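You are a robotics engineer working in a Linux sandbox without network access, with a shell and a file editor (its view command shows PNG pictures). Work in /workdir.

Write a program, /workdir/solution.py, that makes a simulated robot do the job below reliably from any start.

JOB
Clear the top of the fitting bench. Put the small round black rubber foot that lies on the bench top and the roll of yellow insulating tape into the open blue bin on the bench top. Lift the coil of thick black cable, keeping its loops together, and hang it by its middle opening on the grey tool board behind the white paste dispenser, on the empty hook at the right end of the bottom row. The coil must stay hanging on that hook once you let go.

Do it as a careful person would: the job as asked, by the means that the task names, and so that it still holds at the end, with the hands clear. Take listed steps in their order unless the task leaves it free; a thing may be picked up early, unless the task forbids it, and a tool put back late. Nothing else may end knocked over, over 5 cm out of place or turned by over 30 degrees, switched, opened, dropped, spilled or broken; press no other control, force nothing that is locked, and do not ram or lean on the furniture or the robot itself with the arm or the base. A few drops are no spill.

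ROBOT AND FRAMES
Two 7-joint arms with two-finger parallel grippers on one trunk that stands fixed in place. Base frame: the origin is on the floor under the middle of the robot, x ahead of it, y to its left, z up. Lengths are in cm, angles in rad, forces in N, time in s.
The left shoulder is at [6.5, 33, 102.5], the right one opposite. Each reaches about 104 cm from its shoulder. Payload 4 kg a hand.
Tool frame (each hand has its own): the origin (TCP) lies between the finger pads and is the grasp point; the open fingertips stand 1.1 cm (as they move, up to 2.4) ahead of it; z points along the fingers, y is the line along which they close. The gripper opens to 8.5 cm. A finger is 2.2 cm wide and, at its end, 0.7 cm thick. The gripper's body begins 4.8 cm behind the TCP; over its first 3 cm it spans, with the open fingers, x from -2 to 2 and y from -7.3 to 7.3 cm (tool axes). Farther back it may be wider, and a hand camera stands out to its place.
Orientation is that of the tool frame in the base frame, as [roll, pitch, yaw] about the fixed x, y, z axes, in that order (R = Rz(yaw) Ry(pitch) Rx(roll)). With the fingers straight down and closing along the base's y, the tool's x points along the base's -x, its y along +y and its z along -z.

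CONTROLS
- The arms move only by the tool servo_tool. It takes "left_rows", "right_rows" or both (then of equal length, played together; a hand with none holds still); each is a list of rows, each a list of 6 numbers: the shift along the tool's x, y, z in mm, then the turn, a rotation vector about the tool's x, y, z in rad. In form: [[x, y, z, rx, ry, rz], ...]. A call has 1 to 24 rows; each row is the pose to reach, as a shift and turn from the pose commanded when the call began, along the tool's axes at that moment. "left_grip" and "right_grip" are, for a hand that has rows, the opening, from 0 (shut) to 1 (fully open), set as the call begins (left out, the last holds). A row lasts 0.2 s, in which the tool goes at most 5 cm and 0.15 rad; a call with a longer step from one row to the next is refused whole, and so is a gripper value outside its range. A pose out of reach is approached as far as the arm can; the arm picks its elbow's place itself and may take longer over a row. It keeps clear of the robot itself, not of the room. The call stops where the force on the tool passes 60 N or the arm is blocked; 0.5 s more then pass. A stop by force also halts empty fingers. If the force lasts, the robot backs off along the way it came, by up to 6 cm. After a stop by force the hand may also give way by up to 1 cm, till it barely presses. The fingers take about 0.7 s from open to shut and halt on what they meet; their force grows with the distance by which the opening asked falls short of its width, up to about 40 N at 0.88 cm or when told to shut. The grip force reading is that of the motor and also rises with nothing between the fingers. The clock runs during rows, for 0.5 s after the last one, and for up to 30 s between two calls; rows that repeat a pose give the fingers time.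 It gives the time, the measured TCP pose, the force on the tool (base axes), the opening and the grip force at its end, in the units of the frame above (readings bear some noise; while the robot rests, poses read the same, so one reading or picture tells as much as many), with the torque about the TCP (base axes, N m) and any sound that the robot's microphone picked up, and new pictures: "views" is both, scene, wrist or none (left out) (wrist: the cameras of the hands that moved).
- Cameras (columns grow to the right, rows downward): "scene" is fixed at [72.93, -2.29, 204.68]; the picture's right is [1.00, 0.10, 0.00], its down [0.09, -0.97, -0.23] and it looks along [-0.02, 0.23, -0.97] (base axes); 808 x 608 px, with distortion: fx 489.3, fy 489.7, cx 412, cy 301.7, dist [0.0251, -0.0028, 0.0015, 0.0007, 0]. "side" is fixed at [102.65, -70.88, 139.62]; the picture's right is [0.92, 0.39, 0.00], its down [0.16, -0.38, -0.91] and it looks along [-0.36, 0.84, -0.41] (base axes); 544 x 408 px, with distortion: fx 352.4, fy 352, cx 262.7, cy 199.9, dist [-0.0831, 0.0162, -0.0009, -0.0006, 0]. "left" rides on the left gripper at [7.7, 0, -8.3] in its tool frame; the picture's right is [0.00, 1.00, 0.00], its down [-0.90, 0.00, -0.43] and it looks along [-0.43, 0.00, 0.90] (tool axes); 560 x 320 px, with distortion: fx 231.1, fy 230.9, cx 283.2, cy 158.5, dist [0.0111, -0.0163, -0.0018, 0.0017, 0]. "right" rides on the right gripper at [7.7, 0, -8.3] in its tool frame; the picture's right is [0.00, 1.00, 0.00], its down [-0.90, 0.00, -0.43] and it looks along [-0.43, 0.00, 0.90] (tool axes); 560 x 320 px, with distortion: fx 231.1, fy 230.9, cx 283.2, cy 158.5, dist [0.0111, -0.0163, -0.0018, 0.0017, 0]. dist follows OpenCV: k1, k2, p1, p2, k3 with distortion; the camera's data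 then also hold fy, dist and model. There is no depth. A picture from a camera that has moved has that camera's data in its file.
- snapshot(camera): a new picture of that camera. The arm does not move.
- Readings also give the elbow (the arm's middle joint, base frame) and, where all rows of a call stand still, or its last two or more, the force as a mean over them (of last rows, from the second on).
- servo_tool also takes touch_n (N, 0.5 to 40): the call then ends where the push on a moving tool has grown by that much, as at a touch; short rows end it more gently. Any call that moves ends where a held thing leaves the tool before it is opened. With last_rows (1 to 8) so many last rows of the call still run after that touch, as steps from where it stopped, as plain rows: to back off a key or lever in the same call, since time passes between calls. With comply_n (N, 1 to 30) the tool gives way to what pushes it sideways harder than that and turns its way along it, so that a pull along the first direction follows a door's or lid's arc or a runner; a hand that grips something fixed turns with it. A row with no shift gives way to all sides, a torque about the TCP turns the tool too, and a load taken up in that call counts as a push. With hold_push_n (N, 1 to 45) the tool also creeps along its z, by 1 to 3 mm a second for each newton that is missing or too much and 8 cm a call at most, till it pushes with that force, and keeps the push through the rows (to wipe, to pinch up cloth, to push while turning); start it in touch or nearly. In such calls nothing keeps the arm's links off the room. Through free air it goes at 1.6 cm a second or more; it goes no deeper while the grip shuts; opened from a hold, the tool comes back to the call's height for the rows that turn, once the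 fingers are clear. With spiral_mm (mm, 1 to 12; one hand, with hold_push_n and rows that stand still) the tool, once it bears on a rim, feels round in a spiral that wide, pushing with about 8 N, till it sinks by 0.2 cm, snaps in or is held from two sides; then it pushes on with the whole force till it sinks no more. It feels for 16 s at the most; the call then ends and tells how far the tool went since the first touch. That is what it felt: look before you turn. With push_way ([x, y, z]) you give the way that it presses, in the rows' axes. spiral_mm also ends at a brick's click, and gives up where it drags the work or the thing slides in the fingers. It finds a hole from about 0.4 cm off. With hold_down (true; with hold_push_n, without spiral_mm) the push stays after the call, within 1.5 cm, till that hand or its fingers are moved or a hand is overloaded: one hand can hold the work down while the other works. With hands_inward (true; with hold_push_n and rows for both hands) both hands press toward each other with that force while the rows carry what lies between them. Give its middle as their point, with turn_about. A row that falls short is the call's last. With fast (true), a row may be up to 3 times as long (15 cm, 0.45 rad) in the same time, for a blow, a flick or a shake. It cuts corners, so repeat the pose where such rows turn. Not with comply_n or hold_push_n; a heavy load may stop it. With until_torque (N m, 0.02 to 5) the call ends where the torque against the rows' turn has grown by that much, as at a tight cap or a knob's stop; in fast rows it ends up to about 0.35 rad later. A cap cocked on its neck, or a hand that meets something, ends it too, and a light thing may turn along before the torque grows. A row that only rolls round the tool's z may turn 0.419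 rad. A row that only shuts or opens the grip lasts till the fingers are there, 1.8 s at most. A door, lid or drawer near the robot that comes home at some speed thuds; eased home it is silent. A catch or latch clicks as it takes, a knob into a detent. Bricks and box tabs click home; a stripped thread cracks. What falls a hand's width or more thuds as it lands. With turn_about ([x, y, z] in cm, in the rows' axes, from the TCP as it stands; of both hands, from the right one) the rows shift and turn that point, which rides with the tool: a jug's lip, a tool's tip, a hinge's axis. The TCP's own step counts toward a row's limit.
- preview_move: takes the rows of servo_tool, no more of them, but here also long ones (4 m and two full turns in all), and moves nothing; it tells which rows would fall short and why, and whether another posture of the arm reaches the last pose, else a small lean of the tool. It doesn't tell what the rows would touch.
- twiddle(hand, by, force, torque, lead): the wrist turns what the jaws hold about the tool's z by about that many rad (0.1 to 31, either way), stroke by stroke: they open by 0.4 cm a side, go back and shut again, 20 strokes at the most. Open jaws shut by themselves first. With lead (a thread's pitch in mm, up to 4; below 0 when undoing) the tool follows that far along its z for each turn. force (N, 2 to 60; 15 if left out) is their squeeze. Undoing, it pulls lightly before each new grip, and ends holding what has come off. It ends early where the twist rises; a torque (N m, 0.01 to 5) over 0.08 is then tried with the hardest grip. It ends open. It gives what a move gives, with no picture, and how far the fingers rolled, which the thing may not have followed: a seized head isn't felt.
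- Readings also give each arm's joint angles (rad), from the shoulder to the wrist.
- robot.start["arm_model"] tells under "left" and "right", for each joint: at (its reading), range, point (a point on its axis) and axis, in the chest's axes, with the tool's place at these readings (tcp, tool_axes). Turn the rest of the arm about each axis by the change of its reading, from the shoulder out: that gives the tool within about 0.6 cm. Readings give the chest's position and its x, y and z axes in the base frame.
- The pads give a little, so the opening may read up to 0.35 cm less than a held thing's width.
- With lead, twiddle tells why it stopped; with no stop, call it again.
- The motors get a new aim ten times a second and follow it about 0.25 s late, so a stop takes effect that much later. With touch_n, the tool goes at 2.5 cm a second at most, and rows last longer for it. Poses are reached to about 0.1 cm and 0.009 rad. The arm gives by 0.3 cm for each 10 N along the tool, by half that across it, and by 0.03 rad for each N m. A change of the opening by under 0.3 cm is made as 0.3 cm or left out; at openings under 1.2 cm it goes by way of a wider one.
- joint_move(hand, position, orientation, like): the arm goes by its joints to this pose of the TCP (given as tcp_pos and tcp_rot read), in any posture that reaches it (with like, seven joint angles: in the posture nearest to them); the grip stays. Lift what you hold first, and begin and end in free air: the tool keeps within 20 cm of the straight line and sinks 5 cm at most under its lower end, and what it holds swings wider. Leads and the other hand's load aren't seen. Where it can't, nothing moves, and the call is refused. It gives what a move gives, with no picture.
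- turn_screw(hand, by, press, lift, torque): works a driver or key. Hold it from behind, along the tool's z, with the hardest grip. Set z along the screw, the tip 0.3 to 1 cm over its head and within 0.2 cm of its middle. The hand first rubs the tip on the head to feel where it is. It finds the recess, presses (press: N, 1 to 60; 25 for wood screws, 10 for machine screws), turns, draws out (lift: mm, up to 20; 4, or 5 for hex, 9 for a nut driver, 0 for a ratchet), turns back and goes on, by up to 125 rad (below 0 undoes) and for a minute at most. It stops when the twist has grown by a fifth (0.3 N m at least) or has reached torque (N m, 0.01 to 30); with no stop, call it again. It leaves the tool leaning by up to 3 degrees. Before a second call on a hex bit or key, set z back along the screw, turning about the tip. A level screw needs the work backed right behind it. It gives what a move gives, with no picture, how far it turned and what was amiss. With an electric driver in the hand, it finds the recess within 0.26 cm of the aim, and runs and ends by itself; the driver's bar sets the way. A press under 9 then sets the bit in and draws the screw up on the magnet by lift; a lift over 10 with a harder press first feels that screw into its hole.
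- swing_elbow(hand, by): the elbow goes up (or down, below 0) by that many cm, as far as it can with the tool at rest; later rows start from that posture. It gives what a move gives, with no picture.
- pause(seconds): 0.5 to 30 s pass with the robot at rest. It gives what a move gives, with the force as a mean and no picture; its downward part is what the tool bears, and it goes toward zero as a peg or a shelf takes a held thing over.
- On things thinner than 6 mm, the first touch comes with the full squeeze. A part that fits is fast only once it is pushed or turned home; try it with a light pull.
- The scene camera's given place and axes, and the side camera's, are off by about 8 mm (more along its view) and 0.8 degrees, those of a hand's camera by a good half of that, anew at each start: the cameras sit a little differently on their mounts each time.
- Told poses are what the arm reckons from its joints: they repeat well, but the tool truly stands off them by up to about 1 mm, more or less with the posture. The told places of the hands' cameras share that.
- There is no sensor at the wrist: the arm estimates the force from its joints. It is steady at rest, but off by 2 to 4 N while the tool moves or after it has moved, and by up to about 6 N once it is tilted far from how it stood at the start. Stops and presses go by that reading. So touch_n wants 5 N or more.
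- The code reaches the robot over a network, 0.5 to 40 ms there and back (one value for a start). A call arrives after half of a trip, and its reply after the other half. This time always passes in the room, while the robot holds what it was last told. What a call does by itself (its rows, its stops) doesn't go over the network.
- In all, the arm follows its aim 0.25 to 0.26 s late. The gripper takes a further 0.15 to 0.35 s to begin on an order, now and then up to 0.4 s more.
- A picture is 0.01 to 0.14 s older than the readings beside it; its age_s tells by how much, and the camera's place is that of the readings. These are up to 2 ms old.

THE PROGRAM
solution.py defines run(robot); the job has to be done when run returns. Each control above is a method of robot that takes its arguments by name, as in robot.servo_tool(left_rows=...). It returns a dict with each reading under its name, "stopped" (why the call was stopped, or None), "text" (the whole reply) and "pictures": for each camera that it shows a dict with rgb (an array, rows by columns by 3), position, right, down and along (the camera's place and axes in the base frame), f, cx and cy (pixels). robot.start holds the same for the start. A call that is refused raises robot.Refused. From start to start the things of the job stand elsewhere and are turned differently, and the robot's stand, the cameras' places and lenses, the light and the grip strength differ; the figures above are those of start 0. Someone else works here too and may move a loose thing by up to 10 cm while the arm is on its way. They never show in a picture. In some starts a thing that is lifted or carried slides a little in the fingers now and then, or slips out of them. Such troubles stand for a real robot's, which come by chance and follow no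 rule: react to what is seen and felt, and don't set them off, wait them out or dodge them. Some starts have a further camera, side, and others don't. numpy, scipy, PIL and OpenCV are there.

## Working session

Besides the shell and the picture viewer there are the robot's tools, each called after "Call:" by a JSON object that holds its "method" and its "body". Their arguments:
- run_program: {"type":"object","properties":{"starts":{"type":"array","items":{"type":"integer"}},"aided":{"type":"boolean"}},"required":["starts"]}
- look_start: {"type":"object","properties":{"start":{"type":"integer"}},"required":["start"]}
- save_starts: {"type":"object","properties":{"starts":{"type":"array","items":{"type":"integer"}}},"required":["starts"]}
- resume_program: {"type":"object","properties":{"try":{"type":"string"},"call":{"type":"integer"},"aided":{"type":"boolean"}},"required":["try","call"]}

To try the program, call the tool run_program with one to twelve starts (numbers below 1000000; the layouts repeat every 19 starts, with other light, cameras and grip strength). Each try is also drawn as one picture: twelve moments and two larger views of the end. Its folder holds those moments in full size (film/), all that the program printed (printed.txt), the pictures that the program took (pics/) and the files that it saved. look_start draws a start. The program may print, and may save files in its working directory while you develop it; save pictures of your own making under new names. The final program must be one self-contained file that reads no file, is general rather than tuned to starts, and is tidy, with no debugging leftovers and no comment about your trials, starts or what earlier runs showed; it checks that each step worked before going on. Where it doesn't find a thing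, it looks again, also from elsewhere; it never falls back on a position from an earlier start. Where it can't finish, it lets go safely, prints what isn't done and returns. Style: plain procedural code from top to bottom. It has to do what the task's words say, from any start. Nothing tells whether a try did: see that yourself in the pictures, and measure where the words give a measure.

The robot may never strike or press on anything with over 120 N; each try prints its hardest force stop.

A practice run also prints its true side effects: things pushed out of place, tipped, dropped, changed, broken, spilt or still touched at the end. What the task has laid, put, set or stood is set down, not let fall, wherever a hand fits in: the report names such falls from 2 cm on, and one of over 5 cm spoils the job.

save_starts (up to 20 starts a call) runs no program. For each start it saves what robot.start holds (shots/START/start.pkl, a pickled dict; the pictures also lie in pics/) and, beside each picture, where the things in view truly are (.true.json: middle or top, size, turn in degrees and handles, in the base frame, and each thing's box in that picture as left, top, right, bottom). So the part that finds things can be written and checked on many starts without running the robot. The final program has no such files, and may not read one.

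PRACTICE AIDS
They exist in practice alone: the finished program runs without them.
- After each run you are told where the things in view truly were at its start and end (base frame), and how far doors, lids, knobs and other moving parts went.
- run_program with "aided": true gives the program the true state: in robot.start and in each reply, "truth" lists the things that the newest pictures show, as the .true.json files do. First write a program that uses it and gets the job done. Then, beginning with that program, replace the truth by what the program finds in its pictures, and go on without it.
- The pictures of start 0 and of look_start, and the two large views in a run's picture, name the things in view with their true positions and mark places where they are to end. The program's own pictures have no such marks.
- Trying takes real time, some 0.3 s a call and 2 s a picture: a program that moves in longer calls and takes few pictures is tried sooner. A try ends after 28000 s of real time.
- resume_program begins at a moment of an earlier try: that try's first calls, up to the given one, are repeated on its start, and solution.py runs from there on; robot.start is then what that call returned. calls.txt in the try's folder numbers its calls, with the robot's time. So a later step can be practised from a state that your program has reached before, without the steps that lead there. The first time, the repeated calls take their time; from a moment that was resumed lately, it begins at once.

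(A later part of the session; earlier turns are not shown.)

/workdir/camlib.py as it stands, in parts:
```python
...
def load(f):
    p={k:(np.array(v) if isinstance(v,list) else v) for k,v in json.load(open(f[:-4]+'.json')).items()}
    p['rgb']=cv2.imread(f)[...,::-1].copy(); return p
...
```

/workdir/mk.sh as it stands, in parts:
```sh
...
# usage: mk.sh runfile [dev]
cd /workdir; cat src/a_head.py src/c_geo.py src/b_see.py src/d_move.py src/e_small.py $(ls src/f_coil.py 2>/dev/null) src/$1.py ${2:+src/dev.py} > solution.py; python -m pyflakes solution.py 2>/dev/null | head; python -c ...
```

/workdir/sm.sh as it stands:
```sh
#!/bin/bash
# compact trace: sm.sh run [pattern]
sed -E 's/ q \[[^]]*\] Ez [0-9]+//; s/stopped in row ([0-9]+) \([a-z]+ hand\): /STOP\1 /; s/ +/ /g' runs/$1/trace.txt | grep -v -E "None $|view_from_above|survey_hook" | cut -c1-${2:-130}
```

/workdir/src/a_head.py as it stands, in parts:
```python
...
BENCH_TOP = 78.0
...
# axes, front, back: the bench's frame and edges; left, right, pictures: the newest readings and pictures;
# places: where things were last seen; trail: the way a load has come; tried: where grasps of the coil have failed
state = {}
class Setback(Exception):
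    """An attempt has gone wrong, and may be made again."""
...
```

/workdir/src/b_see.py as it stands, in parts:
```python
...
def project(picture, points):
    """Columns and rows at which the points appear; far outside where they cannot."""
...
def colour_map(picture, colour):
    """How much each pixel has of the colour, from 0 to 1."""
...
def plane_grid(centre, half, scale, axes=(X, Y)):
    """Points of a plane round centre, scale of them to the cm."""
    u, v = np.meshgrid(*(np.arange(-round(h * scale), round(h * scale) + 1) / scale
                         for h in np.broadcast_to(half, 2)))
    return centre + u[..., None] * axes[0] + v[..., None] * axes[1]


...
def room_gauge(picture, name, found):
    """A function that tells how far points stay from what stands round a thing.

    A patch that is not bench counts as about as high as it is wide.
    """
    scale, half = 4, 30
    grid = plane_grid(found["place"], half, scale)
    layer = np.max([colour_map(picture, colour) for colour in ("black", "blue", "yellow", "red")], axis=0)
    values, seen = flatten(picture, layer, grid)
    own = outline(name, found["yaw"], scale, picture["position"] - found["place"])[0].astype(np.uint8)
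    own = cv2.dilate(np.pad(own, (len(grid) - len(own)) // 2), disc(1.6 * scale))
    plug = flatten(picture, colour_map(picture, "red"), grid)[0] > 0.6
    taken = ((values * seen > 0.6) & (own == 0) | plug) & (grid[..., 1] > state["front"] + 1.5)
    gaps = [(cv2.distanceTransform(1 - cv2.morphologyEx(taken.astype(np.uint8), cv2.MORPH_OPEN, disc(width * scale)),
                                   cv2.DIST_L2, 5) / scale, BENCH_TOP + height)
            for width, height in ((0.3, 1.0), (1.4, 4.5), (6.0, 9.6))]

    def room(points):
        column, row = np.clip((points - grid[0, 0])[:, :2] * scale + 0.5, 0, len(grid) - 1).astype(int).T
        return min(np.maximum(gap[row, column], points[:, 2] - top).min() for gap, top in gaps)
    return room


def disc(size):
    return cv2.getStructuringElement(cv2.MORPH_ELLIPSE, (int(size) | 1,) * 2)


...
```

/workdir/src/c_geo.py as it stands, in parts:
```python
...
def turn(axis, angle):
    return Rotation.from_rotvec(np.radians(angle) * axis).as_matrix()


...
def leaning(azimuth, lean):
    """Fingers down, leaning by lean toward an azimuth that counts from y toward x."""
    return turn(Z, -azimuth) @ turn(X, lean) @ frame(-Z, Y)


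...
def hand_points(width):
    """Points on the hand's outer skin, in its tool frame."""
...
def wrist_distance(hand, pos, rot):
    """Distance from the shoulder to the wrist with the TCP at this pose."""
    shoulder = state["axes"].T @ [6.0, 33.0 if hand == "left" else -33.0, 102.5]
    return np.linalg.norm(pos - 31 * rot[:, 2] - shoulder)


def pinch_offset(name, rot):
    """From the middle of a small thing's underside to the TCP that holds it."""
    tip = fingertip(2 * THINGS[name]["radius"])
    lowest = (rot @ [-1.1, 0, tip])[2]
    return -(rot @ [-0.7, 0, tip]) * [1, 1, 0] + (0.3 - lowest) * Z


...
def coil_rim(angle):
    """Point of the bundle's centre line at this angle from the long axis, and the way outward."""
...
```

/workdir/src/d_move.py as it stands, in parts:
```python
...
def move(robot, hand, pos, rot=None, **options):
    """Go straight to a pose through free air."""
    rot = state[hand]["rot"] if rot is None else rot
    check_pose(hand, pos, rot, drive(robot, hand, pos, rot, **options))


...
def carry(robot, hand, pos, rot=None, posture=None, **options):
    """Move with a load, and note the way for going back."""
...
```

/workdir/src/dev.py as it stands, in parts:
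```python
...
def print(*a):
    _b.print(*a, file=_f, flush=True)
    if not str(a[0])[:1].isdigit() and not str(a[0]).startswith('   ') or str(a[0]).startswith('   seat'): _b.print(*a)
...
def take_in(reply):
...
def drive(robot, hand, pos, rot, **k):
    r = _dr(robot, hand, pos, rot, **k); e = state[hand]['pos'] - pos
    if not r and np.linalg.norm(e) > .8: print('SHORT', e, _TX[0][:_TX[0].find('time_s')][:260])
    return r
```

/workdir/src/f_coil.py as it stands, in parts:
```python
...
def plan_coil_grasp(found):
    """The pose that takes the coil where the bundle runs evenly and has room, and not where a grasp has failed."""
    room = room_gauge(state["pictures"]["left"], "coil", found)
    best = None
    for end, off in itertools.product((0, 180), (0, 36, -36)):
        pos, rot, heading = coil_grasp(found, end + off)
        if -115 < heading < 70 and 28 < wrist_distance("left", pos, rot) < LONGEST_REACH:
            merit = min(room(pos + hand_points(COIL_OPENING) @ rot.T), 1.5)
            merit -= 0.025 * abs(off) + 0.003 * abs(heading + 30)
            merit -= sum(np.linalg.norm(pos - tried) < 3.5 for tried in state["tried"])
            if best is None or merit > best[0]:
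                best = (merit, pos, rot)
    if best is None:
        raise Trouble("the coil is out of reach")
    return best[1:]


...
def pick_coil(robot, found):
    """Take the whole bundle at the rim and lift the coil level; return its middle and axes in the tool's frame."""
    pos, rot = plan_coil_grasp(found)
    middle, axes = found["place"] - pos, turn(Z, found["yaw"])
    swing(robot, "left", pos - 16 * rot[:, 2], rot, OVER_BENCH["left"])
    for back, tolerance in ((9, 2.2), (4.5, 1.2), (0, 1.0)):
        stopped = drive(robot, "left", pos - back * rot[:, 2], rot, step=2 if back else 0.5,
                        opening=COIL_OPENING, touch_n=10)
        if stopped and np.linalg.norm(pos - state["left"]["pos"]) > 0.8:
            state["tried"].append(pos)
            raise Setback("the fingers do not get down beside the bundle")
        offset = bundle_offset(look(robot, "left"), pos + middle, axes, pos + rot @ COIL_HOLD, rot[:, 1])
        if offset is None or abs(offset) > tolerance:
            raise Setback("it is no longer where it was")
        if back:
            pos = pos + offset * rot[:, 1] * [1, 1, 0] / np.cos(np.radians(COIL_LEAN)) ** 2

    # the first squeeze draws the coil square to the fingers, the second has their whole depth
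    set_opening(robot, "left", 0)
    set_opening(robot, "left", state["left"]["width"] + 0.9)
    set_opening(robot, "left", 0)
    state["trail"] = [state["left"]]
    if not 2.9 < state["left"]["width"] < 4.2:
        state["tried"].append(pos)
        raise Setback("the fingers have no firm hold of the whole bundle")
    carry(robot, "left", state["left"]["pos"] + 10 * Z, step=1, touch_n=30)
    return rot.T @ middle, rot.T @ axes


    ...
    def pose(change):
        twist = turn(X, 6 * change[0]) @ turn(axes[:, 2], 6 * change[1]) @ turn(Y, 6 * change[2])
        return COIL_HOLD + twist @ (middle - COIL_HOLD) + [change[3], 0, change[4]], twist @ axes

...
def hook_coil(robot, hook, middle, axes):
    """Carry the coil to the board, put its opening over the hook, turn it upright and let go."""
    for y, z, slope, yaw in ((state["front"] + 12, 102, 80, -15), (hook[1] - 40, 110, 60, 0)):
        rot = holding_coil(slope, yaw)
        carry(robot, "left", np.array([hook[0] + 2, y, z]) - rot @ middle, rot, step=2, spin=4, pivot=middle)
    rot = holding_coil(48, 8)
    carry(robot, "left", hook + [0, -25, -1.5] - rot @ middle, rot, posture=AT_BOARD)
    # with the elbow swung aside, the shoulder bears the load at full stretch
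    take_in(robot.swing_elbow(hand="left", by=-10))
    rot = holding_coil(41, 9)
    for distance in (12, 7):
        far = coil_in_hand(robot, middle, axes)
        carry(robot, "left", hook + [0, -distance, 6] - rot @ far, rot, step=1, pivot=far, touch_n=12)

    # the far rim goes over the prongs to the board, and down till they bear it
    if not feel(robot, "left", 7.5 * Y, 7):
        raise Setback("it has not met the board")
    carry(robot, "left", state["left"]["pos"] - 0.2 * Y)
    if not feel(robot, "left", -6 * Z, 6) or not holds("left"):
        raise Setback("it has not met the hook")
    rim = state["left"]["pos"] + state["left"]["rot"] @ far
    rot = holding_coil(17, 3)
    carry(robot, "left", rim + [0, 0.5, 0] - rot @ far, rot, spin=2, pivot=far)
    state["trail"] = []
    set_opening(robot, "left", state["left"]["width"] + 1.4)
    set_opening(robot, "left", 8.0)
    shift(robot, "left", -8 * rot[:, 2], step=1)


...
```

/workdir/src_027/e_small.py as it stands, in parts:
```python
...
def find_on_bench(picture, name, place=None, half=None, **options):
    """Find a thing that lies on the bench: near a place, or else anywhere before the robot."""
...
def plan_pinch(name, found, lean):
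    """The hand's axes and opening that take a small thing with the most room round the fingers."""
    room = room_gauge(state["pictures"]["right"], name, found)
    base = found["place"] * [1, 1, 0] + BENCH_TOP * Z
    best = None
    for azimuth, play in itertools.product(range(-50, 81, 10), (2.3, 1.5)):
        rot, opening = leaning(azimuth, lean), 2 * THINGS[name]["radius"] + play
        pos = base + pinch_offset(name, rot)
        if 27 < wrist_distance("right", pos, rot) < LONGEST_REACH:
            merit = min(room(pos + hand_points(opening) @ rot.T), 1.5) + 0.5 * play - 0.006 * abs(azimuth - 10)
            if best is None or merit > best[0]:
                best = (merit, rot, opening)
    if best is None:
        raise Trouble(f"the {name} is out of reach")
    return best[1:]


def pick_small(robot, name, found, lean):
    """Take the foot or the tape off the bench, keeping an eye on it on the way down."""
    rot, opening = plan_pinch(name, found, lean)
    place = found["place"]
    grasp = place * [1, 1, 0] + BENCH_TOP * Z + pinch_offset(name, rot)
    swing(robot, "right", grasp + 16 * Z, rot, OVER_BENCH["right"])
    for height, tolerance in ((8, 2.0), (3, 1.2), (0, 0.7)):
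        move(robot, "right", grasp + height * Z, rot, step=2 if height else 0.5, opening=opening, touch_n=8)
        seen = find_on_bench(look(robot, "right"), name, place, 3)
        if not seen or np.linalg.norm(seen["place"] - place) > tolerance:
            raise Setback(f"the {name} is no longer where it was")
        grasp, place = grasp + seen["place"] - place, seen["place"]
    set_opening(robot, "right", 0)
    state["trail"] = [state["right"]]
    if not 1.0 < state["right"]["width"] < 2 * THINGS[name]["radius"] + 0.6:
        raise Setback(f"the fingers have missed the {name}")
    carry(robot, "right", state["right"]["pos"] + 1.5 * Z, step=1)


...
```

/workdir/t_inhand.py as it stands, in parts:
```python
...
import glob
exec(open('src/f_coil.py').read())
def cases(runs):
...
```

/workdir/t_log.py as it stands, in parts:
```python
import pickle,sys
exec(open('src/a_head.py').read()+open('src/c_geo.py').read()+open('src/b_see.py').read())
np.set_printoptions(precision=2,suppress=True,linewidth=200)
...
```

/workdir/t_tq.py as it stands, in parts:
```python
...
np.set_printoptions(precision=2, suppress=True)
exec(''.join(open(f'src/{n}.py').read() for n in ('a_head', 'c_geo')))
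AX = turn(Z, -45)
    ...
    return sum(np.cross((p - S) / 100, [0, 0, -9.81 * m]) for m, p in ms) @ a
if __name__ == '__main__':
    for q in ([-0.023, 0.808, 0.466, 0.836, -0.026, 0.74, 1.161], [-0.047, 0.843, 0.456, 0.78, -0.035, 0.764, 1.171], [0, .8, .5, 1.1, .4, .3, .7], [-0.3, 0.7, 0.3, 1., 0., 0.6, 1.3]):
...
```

Call:
{"method": "run_program", "body": {"starts": [49,57,58], "aided": true}}

```text
start 49: the program ran to its end; ended at 216 s after 100 calls; force stops 0; side effects: none; picture: runs/039_start49/film.png
truly, at the start (base frame, cm): rubber foot middle [62.4, 11.7, 78.8], turned 32.0 degrees; parts bin middle [88.6, -2.0, 82.8], turned 45.0 degrees; insulating tape middle [59.0, 22.3, 78.9], turned 136.0 degrees; tied cable coil middle [44.1, 42.7, 81.2], turned 135.0 degrees; bottom right middle tool board hook top [91.1, 77.8, 117.7], turned -45.0 degrees; paste dispenser lever middle [50.1, 64.3, 116.5], turned to -0.0 degrees (shut 0.0, open 70.0); paste dispenser ram middle [45.6, 66.8, 100.0], slid to -0.0 (shut 0.0, open 6.0)
truly, at the end (base frame, cm): rubber foot middle [84.4, 1.1, 80.7], turned 37.0 degrees; parts bin middle [87.9, -2.2, 82.9], turned 45.0 degrees; insulating tape middle [89.7, -0.7, 80.4], turned 135.0 degrees; tied cable coil middle [89.3, 75.8, 110.2], turned 44.0 degrees; bottom right middle tool board hook top [91.1, 77.8, 117.7], turned -45.0 degrees; paste dispenser lever middle [50.1, 64.3, 116.5], turned to -0.0 degrees (shut 0.0, open 70.0); paste dispenser ram middle [45.6, 66.8, 100.0], slid to -0.0 (shut 0.0, open 6.0); driver cord middle [74.6, 35.0, 78.6]; electric screwdriver middle [72.0, 15.6, 79.8], turned -46.0 degrees; driver controller torque dial middle [90.1, 42.7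, 82.0], turned to 0.0 degrees (shut 0.0, open 240.0)
truly, parts that move: paste dispenser lever turns from 0 (shut) to 70 (open) degrees: -0 at the start, -0 to -0 on the way, -0 at the end; paste dispenser ram slides from 0 (shut) to 60 (open) mm: -0 at the start, -0 to -0 on the way, -0 at the end; screwdriver bit turns from 0 (shut) to 360 (open) degrees: 0 at the start, 0 to 6 on the way, 5.8 at the end; driver controller power switch turns from 0 (shut) to 60 (open) degrees: -0 at the start, -0 to -0 on the way, -0 at the end; driver controller torque dial turns from 0 (shut) to 240 (open) degrees: 0 at the start, 0 to 0 on the way, 0 at the end
grip at -0 w 3.63 > 3.60 g32
SHORT [-0.1 -0.   0.9] 
SHORT [ 0.1 -0.1 -0.9] 
   seat [-0.1 -8.4  3. ]
The foot and the tape lie in the bin, and the coil hangs.
END coil [  9.5 116.7 110.2] 77

start 57: the program ran to its end; ended at 333 s after 153 calls; force stops 0; side effects: none; picture: runs/039_start57/film.png
truly, at the start (base frame, cm): rubber foot middle [62.9, 13.0, 78.8], turned 26.0 degrees; parts bin middle [95.6, -9.1, 82.8], turned 45.0 degrees; insulating tape middle [70.1, 4.3, 78.9], turned 135.0 degrees; tied cable coil middle [51.2, 35.6, 81.2], turned 135.0 degrees; bottom right middle tool board hook top [98.2, 70.7, 117.7], turned -45.0 degrees; paste dispenser lever middle [57.2, 57.2, 116.5], turned to -0.0 degrees (shut 0.0, open 70.0)
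truly, at the end (base frame, cm): rubber foot middle [92.3, -5.6, 80.7], turned 72.0 degrees; parts bin middle [95.1, -9.3, 82.9], turned 42.0 degrees; insulating tape middle [98.2, -7.8, 80.4], turned 103.0 degrees; tied cable coil middle [96.8, 67.9, 110.3], turned 39.0 degrees; bottom right middle tool board hook top [98.2, 70.7, 117.7], turned -45.0 degrees; paste dispenser lever middle [57.2, 57.2, 116.5], turned to -0.0 degrees (shut 0.0, open 70.0); paste dispenser ram middle [52.7, 59.8, 100.0], slid to -0.0 (shut 0.0, open 6.0); driver cord middle [81.7, 27.8, 78.6]; electric screwdriver middle [79.1, 8.4, 79.8], turned -45.0 degrees; driver controller torque dial middle [97.1, 35.6, 82.0], turned to 0.0 degrees (shut 0.0, open 240.0)
truly, parts that move: paste dispenser lever turns from 0 (shut) to 70 (open) degrees: -0 at the start, -0 to -0 on the way, -0 at the end; paste dispenser ram slides from 0 (shut) to 60 (open) mm: -0 at the start, -0 to -0 on the way, -0 at the end; screwdriver bit turns from 0 (shut) to 360 (open) degrees: 0 at the start, 0 to 0.1 on the way, 0 at the end; driver controller torque dial turns from 0 (shut) to 240 (open) degrees: 0 at the start, 0 to 0 on the way, 0 at the end; driver controller power switch turns from 0 (shut) to 60 (open) degrees: -0 at the start, -0 to -0 on the way, -0 at the end
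foot: the foot is no longer where it was
coil: it is no longer where it was
grip at 0 w 3.73 > 3.73 g24
coil: the left hand did not get where it should: stopped in row 2 (left hand): the arm was blocked; the commanded pose is now the measured one
grip at 0 w 3.60 > 3.60 g26
SHORT [-0.1  0.   1.3] 
SHORT [ 0.2 -0.2 -1.1] 
   seat [ 0.2 -8.3  3. ]
The foot and the tape lie in the bin, and the coil hangs.
END coil [ 20.4 116.5 110.3] 75

start 58: the program ran to its end; ended at 279 s after 150 calls; force stops 0; side effects: none; picture: runs/039_start58/film.png
truly, at the start (base frame, cm): rubber foot middle [72.8, 4.9, 78.8], turned -70.0 degrees; parts bin middle [88.6, -2.0, 82.8], turned 45.0 degrees; insulating tape middle [52.0, 23.7, 78.9], turned 45.0 degrees; tied cable coil middle [39.7, 45.8, 81.2], turned -55.0 degrees; bottom right middle tool board hook top [91.1, 77.8, 117.7], turned -45.0 degrees; paste dispenser lever middle [50.1, 64.3, 116.5], turned to -0.0 degrees (shut 0.0, open 70.0); paste dispenser ram middle [45.6, 66.8, 100.0], slid to -0.0 (shut 0.0, open 6.0)
truly, at the end (base frame, cm): rubber foot middle [85.0, 2.0, 80.7], turned -12.0 degrees; parts bin middle [88.1, -1.7, 82.9], turned 45.0 degrees; insulating tape middle [90.8, 0.7, 80.4], turned 44.0 degrees; tied cable coil middle [39.7, 45.8, 81.2], turned -55.0 degrees; bottom right middle tool board hook top [91.1, 77.8, 117.7], turned -45.0 degrees; paste dispenser ram middle [45.6, 66.8, 100.0], slid to -0.0 (shut 0.0, open 6.0); paste dispenser lever middle [50.1, 64.3, 116.5], turned to -0.0 degrees (shut 0.0, open 70.0); driver cord middle [74.5, 35.0, 78.6]; electric screwdriver middle [71.8, 15.8, 79.8], turned -45.0 degrees
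truly, parts that move: paste dispenser lever turns from 0 (shut) to 70 (open) degrees: -0 at the start, -0 to -0 on the way, -0 at the end; paste dispenser ram slides from 0 (shut) to 60 (open) mm: -0 at the start, -0 to -0 on the way, -0 at the end; screwdriver bit turns from 0 (shut) to 360 (open) degrees: 0 at the start, 0 to 0.2 on the way, 0.2 at the end; driver controller power switch turns from 0 (shut) to 60 (open) degrees: -0 at the start, -0 to -0 on the way, -0 at the end; driver controller torque dial turns from 0 (shut) to 240 (open) degrees: 0 at the start, 0 to 0 on the way, 0 at the end
coil: it is no longer where it was
coil: it is no longer where it was
coil: it is no longer where it was
coil: it is no longer where it was
coil: it is no longer where it was
coil: it is no longer where it was
coil: it is no longer where it was
coil: it is no longer where it was
Not done: the coil would not hang on the hook
END coil [-4.3 60.5 81.2] 0
```

```bash
cd /workdir && ./sm.sh 039_start58 140 | grep -E "coil|bundle" | head -24; echo; grep -E "coil|bundle" runs/039_start57/trace.txt | sed -E 's/stopped in row ([0-9]+) \([a-z]+ hand\): /STOP\1 /; s/ +/ /g' | cut -c1-190 | sed -n 2,62p
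```

```text
 find coil pic 5 [-2.3 59.5 80. ] s0.69 yaw -14 err [ 1.2 -1. -1.2]
 find coil pic 26 [-3.9 61.3 80. ] s0.70 yaw -8 err [-0.4 0.8 -1.2]
 plan_coil_grasp z [-0.07 0.01 -1. ]
66 136 pick_coil/swing l [ 7.5 59.7 96.4] z [-0.07 0.01 -1. ] F [ 1.5 -2.3 2. ] w 8.52 g0 
67 139 pick_coil/drive l [ 7. 59.8 89.5] z [-0.07 0.01 -1. ] F [2.7 0.2 2.9] w 6.65 g0 
 bundle pic 27 0.8 0.44
69 142 pick_coil/drive l [ 7.6 59.6 84.9] z [-0.06 0.01 -1. ] F [ 2.7 -1.2 1. ] w 6.65 g0 
 bundle pic 28 -0.1 0.50
71 145 pick_coil/drive l [ 7.1 59.9 80.4] z [-0.07 0.01 -1. ] F [ 1.7 -0.7 1.3] w 6.65 g0 
 bundle pic 29 None 0.37
coil: it is no longer where it was
 find coil pic 30 [-3.7 61.1 80. ] s0.70 yaw -6 err [-0.1 0.6 -1.2]
 plan_coil_grasp z [-0.07 0.01 -1. ]
77 154 pick_coil/swing l [ 7.8 59.9 96.4] z [-0.07 0.01 -1. ] F [ 1.3 -1.5 0.9] w 8.52 g0 
78 158 pick_coil/drive l [ 7.3 59.9 89.4] z [-0.07 0.01 -1. ] F [ 1. -1. 0.6] w 6.65 g0 
 bundle pic 31 0.4 0.48
80 160 pick_coil/drive l [ 7.5 59.9 84.9] z [-0.06 0. -1. ] F [ 1.7 -0.9 1.5] w 6.65 g0 
 bundle pic 32 0.0 0.51
82 163 pick_coil/drive l [ 7. 60. 80.4] z [-0.07 0.01 -1. ] F [ 3.5 -2.2 3.2] w 6.65 g0 
 bundle pic 33 None 0.40
coil: it is no longer where it was
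 find coil pic 34 [-3.7 61.1 80. ] s0.70 yaw -6 err [-0.1 0.6 -1.2]
 plan_coil_grasp z [-0.07 0.01 -1. ]
88 173 pick_coil/swing l [ 7.9 59.9 96.4] z [-0.07 0. -1. ] F [ 2.5 -1.7 2.4] w 8.52 g0 

 find coil pic 30 [12.3 60.8 80. ] s0.73 yaw 4 err [ 0.5 -0.5 -1.2]
 plan_coil_grasp z [-0.07 -0. -1. ]
77 151 pick_coil/swing l [23.8 61.6 96.4] z [-0.07 -0.01 -1. ] F [-2.1 -0.9 1.2] w 8.53 g0 q [ 0.6 0.8 0.9 1.2 -0.6 1.5 -0.6] Ez 132 
78 154 pick_coil/drive l [23.4 61.5 89.5] z [-0.07 -0.01 -1. ] F [ 0.7 -1.8 0.4] w 6.65 g0 q [ 0.6 0.8 0.9 1.3 -0.6 1.3 -0.5] Ez 130 
 bundle pic 31 None 0.44
coil: it is no longer where it was
 find coil pic 32 [12.3 60.8 80. ] s0.72 yaw 4 err [ 0.5 -0.5 -1.2]
 plan_coil_grasp z [-0.07 -0. -1. ]
84 163 pick_coil/swing l [23.9 61.6 96.4] z [-0.07 -0. -1. ] F [-0.2 -0.8 -0.6] w 8.53 g0 q [ 0.6 0.8 0.9 1.2 -0.5 1.5 -0.6] Ez 132 
85 166 pick_coil/drive l [23.3 61.5 89.5] z [-0.07 -0. -1. ] F [ 0.1 -1.4 0.1] w 6.65 g0 q [ 0.6 0.8 0.9 1.3 -0.6 1.3 -0.5] Ez 130 
 bundle pic 33 -0.4 0.42
87 169 pick_coil/drive l [22.7 61.5 84.9] z [-0.07 -0. -1. ] F [-1. -1.5 1.1] w 6.65 g0 q [ 0.6 0.9 0.9 1.4 -0.6 1.2 -0.5] Ez 129 
 bundle pic 34 -0.1 0.53
89 172 pick_coil/drive l [22.2 61.4 80.5] z [-0.07 -0. -1. ] F [ 0.5 -1.2 0.5] w 6.65 g0 q [ 0.6 0.9 0.8 1.5 -0.7 1.1 -0.5] Ez 127 
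 bundle pic 35 0.0 0.60
91 174 pick_coil/set_opening l [22.3 61.4 80.5] z [-0.05 0. -1. ] F [ 1.3 -0.4 0.3] w 3.73 g24 q [ 0.6 0.9 0.8 1.5 -0.7 1.1 -0.4] Ez 127 
92 176 pick_coil/set_opening l [22.2 61.5 80.5] z [-0.07 -0.01 -1. ] F [-1.9 -1.2 1.1] w 4.67 g0 q [ 0.6 0.9 0.8 1.5 -0.7 1.1 -0.5] Ez 127 
93 178 pick_coil/set_opening l [22.3 61.5 80.5] z [-0.05 0.01 -1. ] F [ 0.1 -0.9 1.5] w 3.73 g23 q [ 0.6 0.9 0.8 1.5 -0.7 1.1 -0.4] Ez 127 
94 182 pick_coil/carry l [22.5 61.6 90.6] z [-0.06 -0. -1. ] F [ -0.3 -0.6 -11. ] w 3.73 g24 q [ 0.6 0.8 0.9 1.4 -0.6 1.3 -0.5] Ez 131 
 true coil [12. 60.6 91. ] tilt 3 yaw 139.0 tool [ -0.2 -10.5 0.2]
95 188 hook_coil/carry l [ 25.2 51.4 100.5] z [-0.07 0.23 -0.97] F [ -1.6 -0.9 -11.5] w 3.73 g24 q [ 0.9 0.5 0.7 1.4 -0.1 1.2 0.3] Ez 139 
 true coil [ 22.3 61.2 102.9] tilt 9 yaw 61.0 tool [ -0.3 -10.5 0.1]
96 192 hook_coil/carry l [ 22.5 74.3 105.3] z [-0.01 0.56 -0.83] F [ -0.9 -0.5 -13.5] w 3.67 g23 q [0.6 0.6 0.7 1.4 0.1 0.9 0.7] Ez 138 
 true coil [ 22.4 82.9 111.1] tilt 30 yaw 46.0 tool [ -0.2 -10.4 0.1]
97 193 hook_coil/carry l [ 19.4 90.6 110.2] z [ 0.1 0.71 -0.69] F [ -0.5 -1.9 -12.3] w 3.67 g23 q [0.2 0.6 0.6 1.2 0.1 0.7 1. ] Ez 137 
 true coil [ 20.3 97.8 117.7] tilt 42 yaw 37.0 tool [ -0.2 -10.4 0. ]
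100 200 hook_coil/carry l [ 19.6 96.3 110. ] z [ 0.12 0.79 -0.6 ] F [ -0.9 0.2 -12.3] w 3.67 g23 q [ 0.4 0.8 1.2 1.2 -0.7 0.6 1.6] Ez 130 
 true coil [ 20.5 102.6 118.2] tilt 49 yaw 37.0 tool [ -0.1 -10.4 0.1]
102 204 hook_coil/carry l [ 19.7 101.4 110. ] z [ 0.12 0.79 -0.6 ] F [ 0.3 -0. -11.1] w 3.67 g23 q [ 0.2 0.9 1.1 1. -0.8 0.7 1.5] Ez 128 
 true coil [ 20.5 107.6 118.3] tilt 49 yaw 37.0 tool [ -0.1 -10.4 0.1]
103 209 hook_coil/feel l [ 19.7 107.4 108.1] z [ 0.11 0.79 -0.6 ] F [ -2.8 -4.1 -10. ] w 3.4 g23 q [ 0.1 1. 1.1 0.7 -0.8 0.8 1.5] Ez 123 
 true coil [ 20.7 112.7 116.7] tilt 54 yaw 36.0 tool [ 0. -10.2 -0.8]
104 211 hook_coil/feel l [ 19.9 107.8 104.4] z [ 0.08 0.8 -0.59] F [ -3. -4.3 -10. ] w 3.4 g23 q [ 0.1 1.1 1.1 0.8 -0.8 0.7 1.4] Ez 121 STOP5 the force on the tool changed by as much as w
 true coil [ 21.3 112.9 113.1] tilt 55 yaw 33.0 tool [ 0.2 -10.2 -0.9]
105 212 hook_coil/carry l [ 19.8 107.5 103.8] z [ 0.08 0.8 -0.59] F [-1.1 0.8 -9.3] w 3.4 g23 q [ 0.1 1.1 1.1 0.8 -0.7 0.7 1.5] Ez 122 STOP2 the arm was blocked; the commanded pose is no
 true coil [ 21.3 112.8 112.5] tilt 55 yaw 32.0 tool [ 0.2 -10.2 -0.8]
coil: the left hand did not get where it should: STOP2 the arm was blocked; the commanded pose is now the measured one
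 true coil [ 21. 107.3 118.2] tilt 51 yaw 36.0 tool [ 0.2 -10.3 -0.3]
 true coil [ 20.6 102.3 118.5] tilt 51 yaw 36.0 tool [ 0.2 -10.4 -0.3]
 true coil [ 20.7 97.5 117.9] tilt 45 yaw 37.0 tool [ 0.2 -10.4 -0.3]
 true coil [ 22.6 82.7 111.5] tilt 33 yaw 45.0 tool [ 0. -10.4 -0.4]
 true coil [ 22.8 61.2 103.2] tilt 15 yaw 61.0 tool [ -0. -10.4 -0.4]
 true coil [12. 60.9 91.5] tilt 8 yaw 140.0 tool [ -0.1 -10.5 -0.3]
 true coil [12. 60.2 82. ] tilt 4 yaw 140.0 tool [ -0.3 -10.5 -0.4]
 true coil [12. 60.1 81.2] tilt 0 yaw 140.0 tool [ -0.4 -10.5 0.4]
 find coil pic 38 [12.3 59.8 80. ] s0.69 yaw 4 err [ 0.4 -0.3 -1.2]
 plan_coil_grasp z [-0.07 -0. -1. ]
118 248 pick_coil/swing l [23.8 60.6 96.3] z [-0.07 -0. -1. ] F [-2.6 -0.8 0.3] w 8.47 g0 q [ 0.6 0.8 0.9 1.2 -0.5 1.5 -0.6] Ez 132 
119 251 pick_coil/drive l [23.4 60.6 89.5] z [-0.07 -0. -1. ] F [ 0.5 -0.5 -0.1] w 6.6 g0 q [ 0.6 0.8 0.9 1.4 -0.6 1.3 -0.5] Ez 130 
 bundle pic 39 -0.3 0.43
121 254 pick_coil/drive l [22.7 60.5 84.9] z [-0.07 -0. -1. ] F [-1.1 1. 1.4] w 6.6 g0 q [ 0.6 0.9 0.9 1.4 -0.6 1.2 -0.5] Ez 129 
 bundle pic 40 0.0 0.54
123 257 pick_coil/drive l [22.4 60.5 80.4] z [-0.07 -0. -1. ] F [-1.1 -0.5 0.7] w 6.6 g0 q [ 0.6 0.9 0.8 1.5 -0.7 1.1 -0.5] Ez 127 
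 bundle pic 41 0.0 0.59
125 259 pick_coil/set_opening l [22.4 60.6 80.5] z [-0.06 -0.01 -1. ] F [-1.4 -0.1 1.8] w 3.6 g25 q [ 0.6 0.9 0.8 1.5 -0.7 1.1 -0.5] Ez 127 
126 261 pick_coil/set_opening l [22.5 60.6 80.5] z [-0.07 -0.01 -1. ] F [-1.3 -2. -0.2] w 4.47 g0 q [ 0.6 0.9 0.8 1.5 -0.7 1.1 -0.5] Ez 127 
127 263 pick_coil/set_opening l [22.4 60.6 80.5] z [-0.05 -0.01 -1. ] F [-2.7 -2.6 3.6] w 3.6 g25 q [ 0.6 0.9 0.8 1.5 -0.7 1.1 -0.5] Ez 127 
128 268 pick_coil/carry l [22.7 60.5 90.5] z [-0.07 -0. -1. ] F [ -0.6 0.1 -12.1] w 3.6 g26 q [ 0.6 0.8 0.9 1.4 -0.6 1.3 -0.6] Ez 132 
 true coil [12.2 60.2 91.3] tilt 1 yaw 140.0 tool [ 0.4 -10.5 -0.1]
129 272 hook_coil/carry l [ 25.2 51.4 100.6] z [-0.07 0.22 -0.97] F [ -1.2 -0.3 -11.1] w 3.6 g25 q [ 0.8 0.5 0.7 1.4 -0.1 1.2 0.3] Ez 139 
 true coil [ 23. 61.4 103.2] tilt 10 yaw 61.0 tool [ 0.5 -10.5 -0.2]
```

```bash
cd /workdir && ls runs/038_start58/pics | grep right.png | sed -n 1,30p | tr '\n' ' '; sed -n 36,66p runs/038_start58/calls.txt | tr '\n' ';'; head -c 600 runs/038_start58/pics/$(ls runs/038_start58/pics | grep right.json | sed -n 16p)
```

```text
000_right.png 006_right.png 008_right.png 012_right.png 015_right.png 017_right.png 024_right.png 037_right.png 038_right.png 041_right.png 045_right.png 047_right.png 051_right.png 054_right.png 056_right.png 060_right.png 065_right.png 068_right.png 071_right.png 074_right.png 079_right.png 081_right.png 085_right.png 087_right.png 092_right.png 094_right.png 098_right.png 103_right.png 105_right.png 109_right.png 36 76.9 s snapshot;37 79.3 s servo_tool;38 82.9 s joint_move;39 82.9 s snapshot;40 86.6 s joint_move;41 86.6 s snapshot;42 87.8 s joint_move;43 87.8 s snapshot;44 89.4 s joint_move;45 93.3 s servo_tool;46 93.3 s snapshot;47 96.4 s servo_tool;48 98.6 s servo_tool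;49 102.5 s joint_move;50 102.5 s snapshot;51 106.8 s joint_move;52 106.8 s snapshot;53 108.4 s joint_move;54 112.4 s servo_tool;55 112.4 s snapshot;56 115.2 s servo_tool;57 115.2 s snapshot;58 116.5 s servo_tool;59 118.8 s servo_tool;60 122.8 s joint_move;61 122.8 s snapshot;62 127.0 s joint_move;63 127.0 s snapshot;64 128.6 s joint_move;65 132.5 s servo_tool;66 132.6 s snapshot;{"position": [47.39, 31.37, 99.82], "right": [0.585, -0.8111, -0.0054], "down": [-0.7925, -0.57, -0.2168], "along": [0.1727, 0.131, -0.9763], "f": 231.1, "cx": 283.2, "cy": 158.5, "fy": 230.9, "dist": [0.0111, -0.0163, -0.0018, 0.0017, 0], "model": "radial", "age_s": 0.045}
```

```bash
cd /workdir && python - <<'E'
from PIL import Image
ims=[Image.open(f'runs/038_start58/pics/{n}_right.png') for n in ('060','065','068','071')]
W=Image.new('RGB',(1120,640))
for i,m in enumerate(ims): W.paste(m,((i%2)*560,(i//2)*320))
W.save('v_a.png')
E
sed -n 67,80p runs/038_start58/calls.txt | tr '\n' ';'
```

```text
67 135.3 s servo_tool;68 135.3 s snapshot;69 136.6 s servo_tool;70 138.9 s servo_tool;71 142.9 s joint_move;72 142.9 s snapshot;73 147.0 s joint_move;74 147.0 s snapshot;75 148.7 s joint_move;76 152.6 s servo_tool;77 152.6 s snapshot;78 155.8 s servo_tool;79 157.9 s servo_tool;80 162.1 s joint_move;
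```

View /workdir/v_a.png

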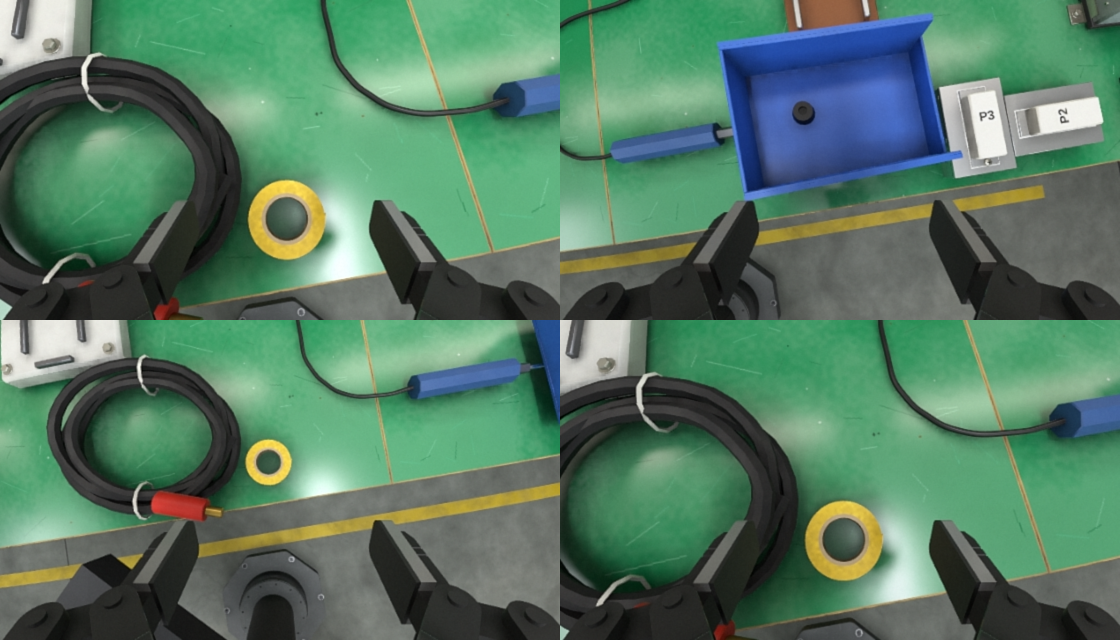

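```bash
cd /workdir && cat > t_b.py <<'E'
import pickle,glob,sys
exec(''.join(open(f'src/{n}.py').read() for n in ('a_head', 'c_geo','b_see')))
np.set_printoptions(precision=2, suppress=True,linewidth=200)
def samples(pat=('03[2-9]_*','04*')):
    for p in pat:
      for f in sorted(glob.glob(f'runs/{p}/log.pkl')):
        for e in pickle.load(open(f,'rb')):
            if e['who'].startswith('pick_coil') and 'tied cable coil' in e['truth']:
                t=e['truth']['tied cable coil']; c=e['axes'].T@t['centre']
                yaw=t['yaw']-np.degrees(np.arctan2(e['axes'][1,0],e['axes'][0,0]))
                yield f.split('/')[1],e,c,yaw
if __name__=='__main__':
    L=[s for s in samples(('039_start58','039_start57'))]
    ims=[]
    for r,e,c,yaw in L[:3]+L[-6:-3]:
        p=e['pic']; im=p['rgb'].copy(); b=np.minimum(1.6*np.maximum(colour_map(p,'black'),colour_map(p,'red')),1)*p['clear']
        im2=np.repeat((b*255).astype(np.uint8)[...,None],3,2)
        for a in range(0,360,6):
            q=project(p,c*[1,1,0]+80*Z+turn(Z,yaw)@coil_rim(a)[0]).astype(int)
            for m in (im,im2): cv2.circle(m,q.tolist(),3,(255,0,255),-1)
        ims.append(np.hstack([im,im2]))
    W=np.vstack(ims[:4]); cv2.imwrite('v_a.png',cv2.resize(W[...,::-1],None,fx=.75,fy=.75))
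E
python t_b.py
```

```text
(no output)
```

View /workdir/v_a.png

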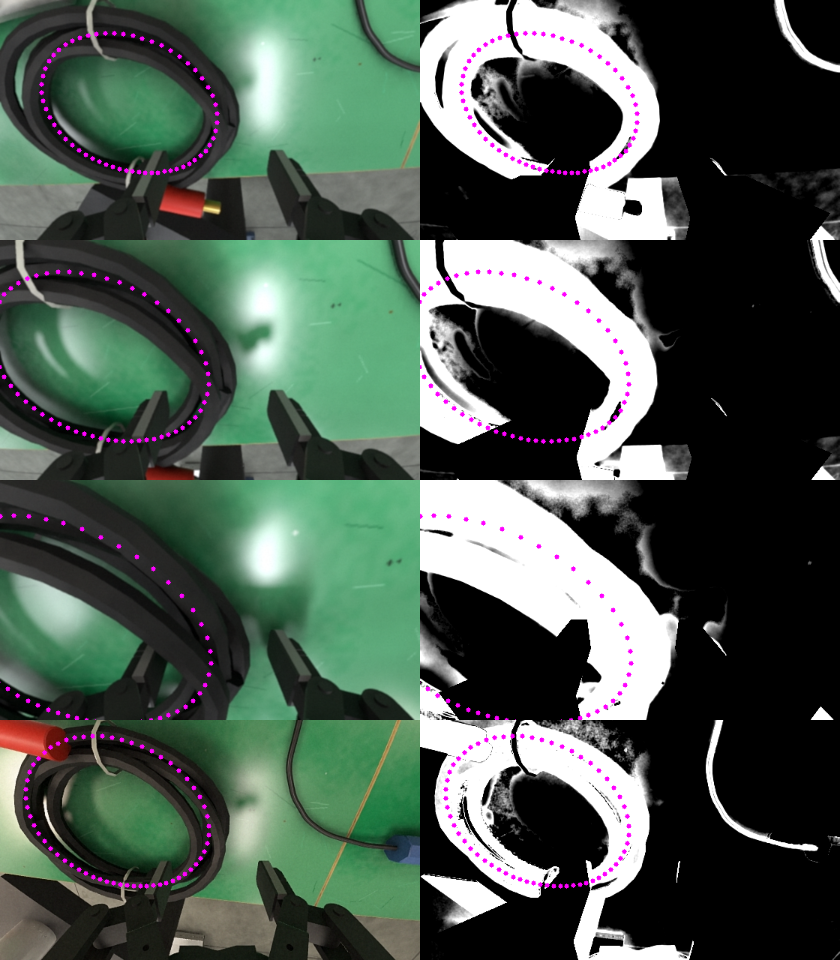

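```bash
cd /workdir && cat > t_b2.py <<'E'
from t_b import *
def gauge2(picture):
    rows, columns = np.mgrid[3:picture["rgb"].shape[0]:7, 3:picture["rgb"].shape[1]:7]
    rows, columns = (index[picture["clear"][rows, columns] > 0] for index in (rows, columns))
    black = np.minimum(1.6 * np.maximum(colour_map(picture, "black"), colour_map(picture, "red")), 1)[rows, columns]
    rays = (picture["along"] + np.outer(columns - picture["cx"], picture["right"]) / picture["f"] + np.outer(rows - picture["cy"], picture["down"]) / picture["f"])
    rays /= np.linalg.norm(rays, axis=1)[:, None]
    rim = np.array([coil_rim(angle)[0] for angle in range(0, 360, 8)])
    def g(middle, axes):
        points = middle + rim @ axes.T - picture["position"]
        off = np.sqrt(np.maximum((points ** 2).sum(axis=1) - np.maximum(rays @ points.T, 0) ** 2, 0).min(axis=1))
        body = np.clip((2.5 - off) / 0.6, 0, 1); band = (1 - body) * np.clip((4.2 - off) / 0.6, 0, 1)
        band2 = np.clip((off-3.0)/.6,0,1) * np.clip((5.5 - off) / 0.6, 0, 1)
        m=lambda w: black@w/(w.sum()+1)
        return m(body), m(body)-m(band), m(body)-m(band2)
    return g
P=[];N={2.5:[],4:[],7:[]}
for r,e,c,yaw in samples():
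    p=e['pic']; h=e['hand']; c=c*[1,1,0]+80*Z; ax=turn(Z,yaw); g=gauge2(p)
    if np.linalg.norm((h['pos']-c)[:2])>13 or np.linalg.norm((h['pos']-c)[:2])<8: continue
    P.append((*g(c,ax),h['pos'][2]))
    for d in N:
        for a in range(0,360,45): N[d].append(g(c+d*turn(Z,a)@X,ax))
P=np.array(P); print(len(P))
for lo,hi in ((87,99),(83,87),(70,83)):
    s=P[(P[:,3]>lo)&(P[:,3]<hi)]; print(lo,len(s),np.percentile(s[:,:3],[0,10,50,100],axis=0).T.tolist().__repr__()[:0],np.percentile(s[:,:3],[0,10,50,100],axis=0).T.ravel())
for d in N: print(d,np.percentile(np.array(N[d]),[50,90,100],axis=0).T.ravel())
E
python t_b2.py
```

```text
82
87 28  [0.79 0.8  0.87 0.9  0.4  0.42 0.51 0.7  0.6  0.61 0.71 0.85]
83 27  [0.82 0.85 0.9  0.93 0.42 0.47 0.59 0.73 0.67 0.69 0.75 0.9 ]
70 27  [0.84 0.88 0.91 0.95 0.46 0.47 0.54 0.7  0.76 0.79 0.82 0.95]
2.5 [0.76 0.88 0.97 0.26 0.39 0.65 0.46 0.66 0.87]
4 [0.63 0.78 0.93 0.06 0.23 0.43 0.15 0.41 0.73]
7 [ 0.44  0.6   0.8  -0.06  0.05  0.33 -0.09  0.09  0.36]
```

```bash
cd /workdir && python - <<'E'
def sub(f,a,b):
    s=open(f).read(); assert s.count(a)==1,(f,a); open(f,'w').write(s.replace(a,b))
sub('src/b_see.py','''        band = (1 - body) * np.clip((4.2 - off) / 0.6, 0, 1)
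''','''        band = np.clip((1.25 - np.abs(off - 4.25)) / 0.6, 0, 1)
''')
sub('src/b_see.py','''    gaps = [(cv2.distanceTransform(1 - cv2.morphologyEx(taken.astype(np.uint8), cv2.MORPH_OPEN, disc(width * scale)),
                                   cv2.DIST_L2, 5) / scale, BENCH_TOP + height)
            for width, height in ((0.3, 1.0), (1.4, 4.5), (6.0, 9.6))]
''','''    gaps = []
    for width, height in ((0.3, 1.0), (1.4, 4.5), (6.0, 9.6)):
        patches = cv2.morphologyEx(taken.astype(np.uint8), cv2.MORPH_OPEN, disc(width * scale))
        outside, inside = (cv2.distanceTransform(mask, cv2.DIST_L2, 5) for mask in (1 - patches, patches))
        gaps.append(((outside - inside) / scale, BENCH_TOP + height))
''')
sub('src/b_see.py','''    """A function that tells how far points stay from what stands round a thing.
''','''    """A function that tells how far points stay from what stands round a thing; below 0 where they meet it.
''')
sub('src/c_geo.py','''def pinch_offset(''','''def failures_near(pos, rot):
    """How many grasps have failed with the hand's body about where it is at this pose."""
    return sum(np.linalg.norm(pos - 10 * rot[:, 2] - (place - 10 * axes[:, 2])) < 3.5 for place, axes in state["tried"])


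def pinch_offset(''')
sub('src/e_small.py','''    """The hand's axes and opening that take a small thing with the most room round the fingers."""
''','''    """The hand's axes and opening that take a small thing with room round the fingers, and not as has failed."""
''')
sub('src/e_small.py','range(-50, 81, 10), (2.3, 1.5)','range(-80, 91, 10), (2.3, 1.5)')
sub('src/e_small.py','''            merit = min(room(pos + hand_points(opening) @ rot.T), 1.5) + 0.5 * play - 0.006 * abs(azimuth - 10)
''','''            gap = room(pos + hand_points(opening) @ rot.T)
            merit = min(gap, 1.5) + 2 * min(gap, 0.5) + 0.5 * play - 0.006 * abs(azimuth - 10) - failures_near(pos, rot)
''')
sub('src/e_small.py','''        move(robot, "right", grasp + height * Z, rot, step=2 if height else 0.5, opening=opening, touch_n=8)
        seen''','''        if drive(robot, "right", grasp + height * Z, rot, step=2 if height else 0.5, opening=opening, touch_n=8):
            state["tried"].append((grasp, rot))
            raise Setback(f"the fingers do not get down beside the {name}")
        seen''')
sub('src/e_small.py','''        raise Setback(f"the fingers have missed the {name}")''','''        state["tried"].append((grasp, rot))
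        raise Setback(f"the fingers have missed the {name}")''')
sub('src/f_coil.py','''            merit -= 0.025 * abs(off) + 0.003 * abs(heading + 30)
            merit -= sum(np.linalg.norm(pos - tried) < 3.5 for tried in state["tried"])
''','''            merit -= 0.025 * abs(off) + 0.003 * abs(heading + 30) + failures_near(pos, rot)
''')
s=open('src/f_coil.py').read().replace('state["tried"].append(pos)','state["tried"].append((pos, rot))'); open('src/f_coil.py','w').write(s)
sub('src/f_coil.py','''    carry(robot, "left", state["left"]["pos"] - 0.2 * Y)
''','''    drive(robot, "left", state["left"]["pos"] - 0.2 * Y, rot)
''')
sub('src/a_head.py','tried: where grasps of the coil have failed','tried: the poses of failed grasps')
E
cat > t_p.py <<'E'
import json,sys
from PIL import Image
exec(''.join(open(f'src/{n}.py').read() for n in ('a_head', 'c_geo','b_see','d_move','e_small','f_coil')))
np.set_printoptions(precision=2, suppress=True,linewidth=200)
def load(path,cam,width=8.5):
    state.update(axes=turn(Z,-45),pictures={},places={},trail=[],tried=[],front=50.3,back=120)
    p=json.load(open(path+'.json')); p['rgb']=np.array(Image.open(path+'.png').convert('RGB'))
    r,d,a=(np.array(p[k]) for k in ('right','down','along'))
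    R=np.column_stack([r,d,a])@np.linalg.inv(np.column_stack([[0,1,0],[-.9,0,-.43],[-.43,0,.9]])); R=Rotation.from_matrix(R)
    take_in({cam+'_tcp_pos':p['position']-R.apply([7.7,0,-8.3]),cam+'_tcp_rot':R.as_euler('xyz'),cam+'_ft_force':np.zeros(3),cam+'_width':width,'pictures':{cam:p}})
    return state['pictures'][cam]
if __name__=='__main__':
    p=load('runs/038_start58/pics/068_right','right'); f=find_on_bench(p,'tape',[11,55],6); print(f)
    room=room_gauge(p,'tape',f); base=f['place']*[1,1,0]+78*Z
    for az in range(-80,91,10):
        rot=leaning(az,41); pos=base+pinch_offset('tape',rot)
        print(az,'%.1f'%wrist_distance('right',pos,rot),np.array([room(pos+hand_points(6.2+pl)@rot.T) for pl in (2.3,1.5)]))
    for k in range(5):
        rot,o=plan_pinch('tape',f,41); print(rot[:,2],o); state['tried'].append((base+pinch_offset('tape',rot),rot))
E
python t_p.py
```

```text
{'place': array([11.25, 55.25, 79.7 ]), 'yaw': 0, 'score': 0.9927271008491516}
-80 70.8 [-0.55 -0.55]
-70 67.3 [-0.8  -0.55]
-60 63.9 [-0.8 -0.8]
-50 60.9 [-0.8 -0.7]
-40 58.3 [-0.7 -0.7]
-30 56.5 [-0.7 -0.7]
-20 55.4 [-0.7  -0.55]
-10 55.2 [-0.55 -0.7 ]
0 55.8 [-0.9 -0.7]
10 57.3 [-1.1 -0.8]
20 59.5 [-1.25 -0.9 ]
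30 62.3 [-1.6  -1.25]
40 65.5 [-1.57 -1.3 ]
50 69.0 [-1.57 -1.3 ]
60 72.6 [-1.35 -1.25]
70 76.2 [-1.12 -0.87]
80 79.8 [-0.75 -0.69]
90 83.2 [-0.55 -0.69]
[-0.11  0.65 -0.75] 8.5
[-0.65  0.11 -0.75] 8.5
[-0.42  0.5  -0.75] 8.5
[-0.11  0.65 -0.75] 8.5
[ 0.22  0.62 -0.75] 7.7
```

```bash
cd /workdir && cat > t_p2.py <<'E'
from t_p import *
p=load('runs/038_start58/pics/068_right','right'); f=find_on_bench(p,'tape',[11,55],6)
room=room_gauge(p,'tape',f); base=f['place']*[1,1,0]+78*Z
grid=plane_grid(f['place'],16,12); top=cv2.remap(p['rgb'],project(p,grid),None,cv2.INTER_LINEAR)
g2=plane_grid(f['place']*[1,1,0]+78.2*Z,16,3); m=np.array([[room(q[None]) for q in row] for row in g2])
m=cv2.resize(np.clip(128+m*80,0,255).astype(np.uint8),top.shape[:2],interpolation=cv2.INTER_NEAREST); out=[np.repeat(m[...,None],3,2)[::-1]]
for az in (-70,-30):
    rot=leaning(az,41); pts=base+pinch_offset('tape',rot)+hand_points(7.7)@rot.T; im=top.copy()
    for q in pts[pts[:,2]<88]:
        r=room(q[None]); cv2.circle(im,((q-grid[0,0])[:2]*12).astype(int).tolist(),1,(255,0,0) if r<0 else (255,255,255) if q[2]<82.5 else (0,0,255),-1)
    out.append(im[::-1])
cv2.imwrite('v_a.png',np.hstack(out)[...,::-1])
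E
python t_p2.py
```

```text
(no output)
```

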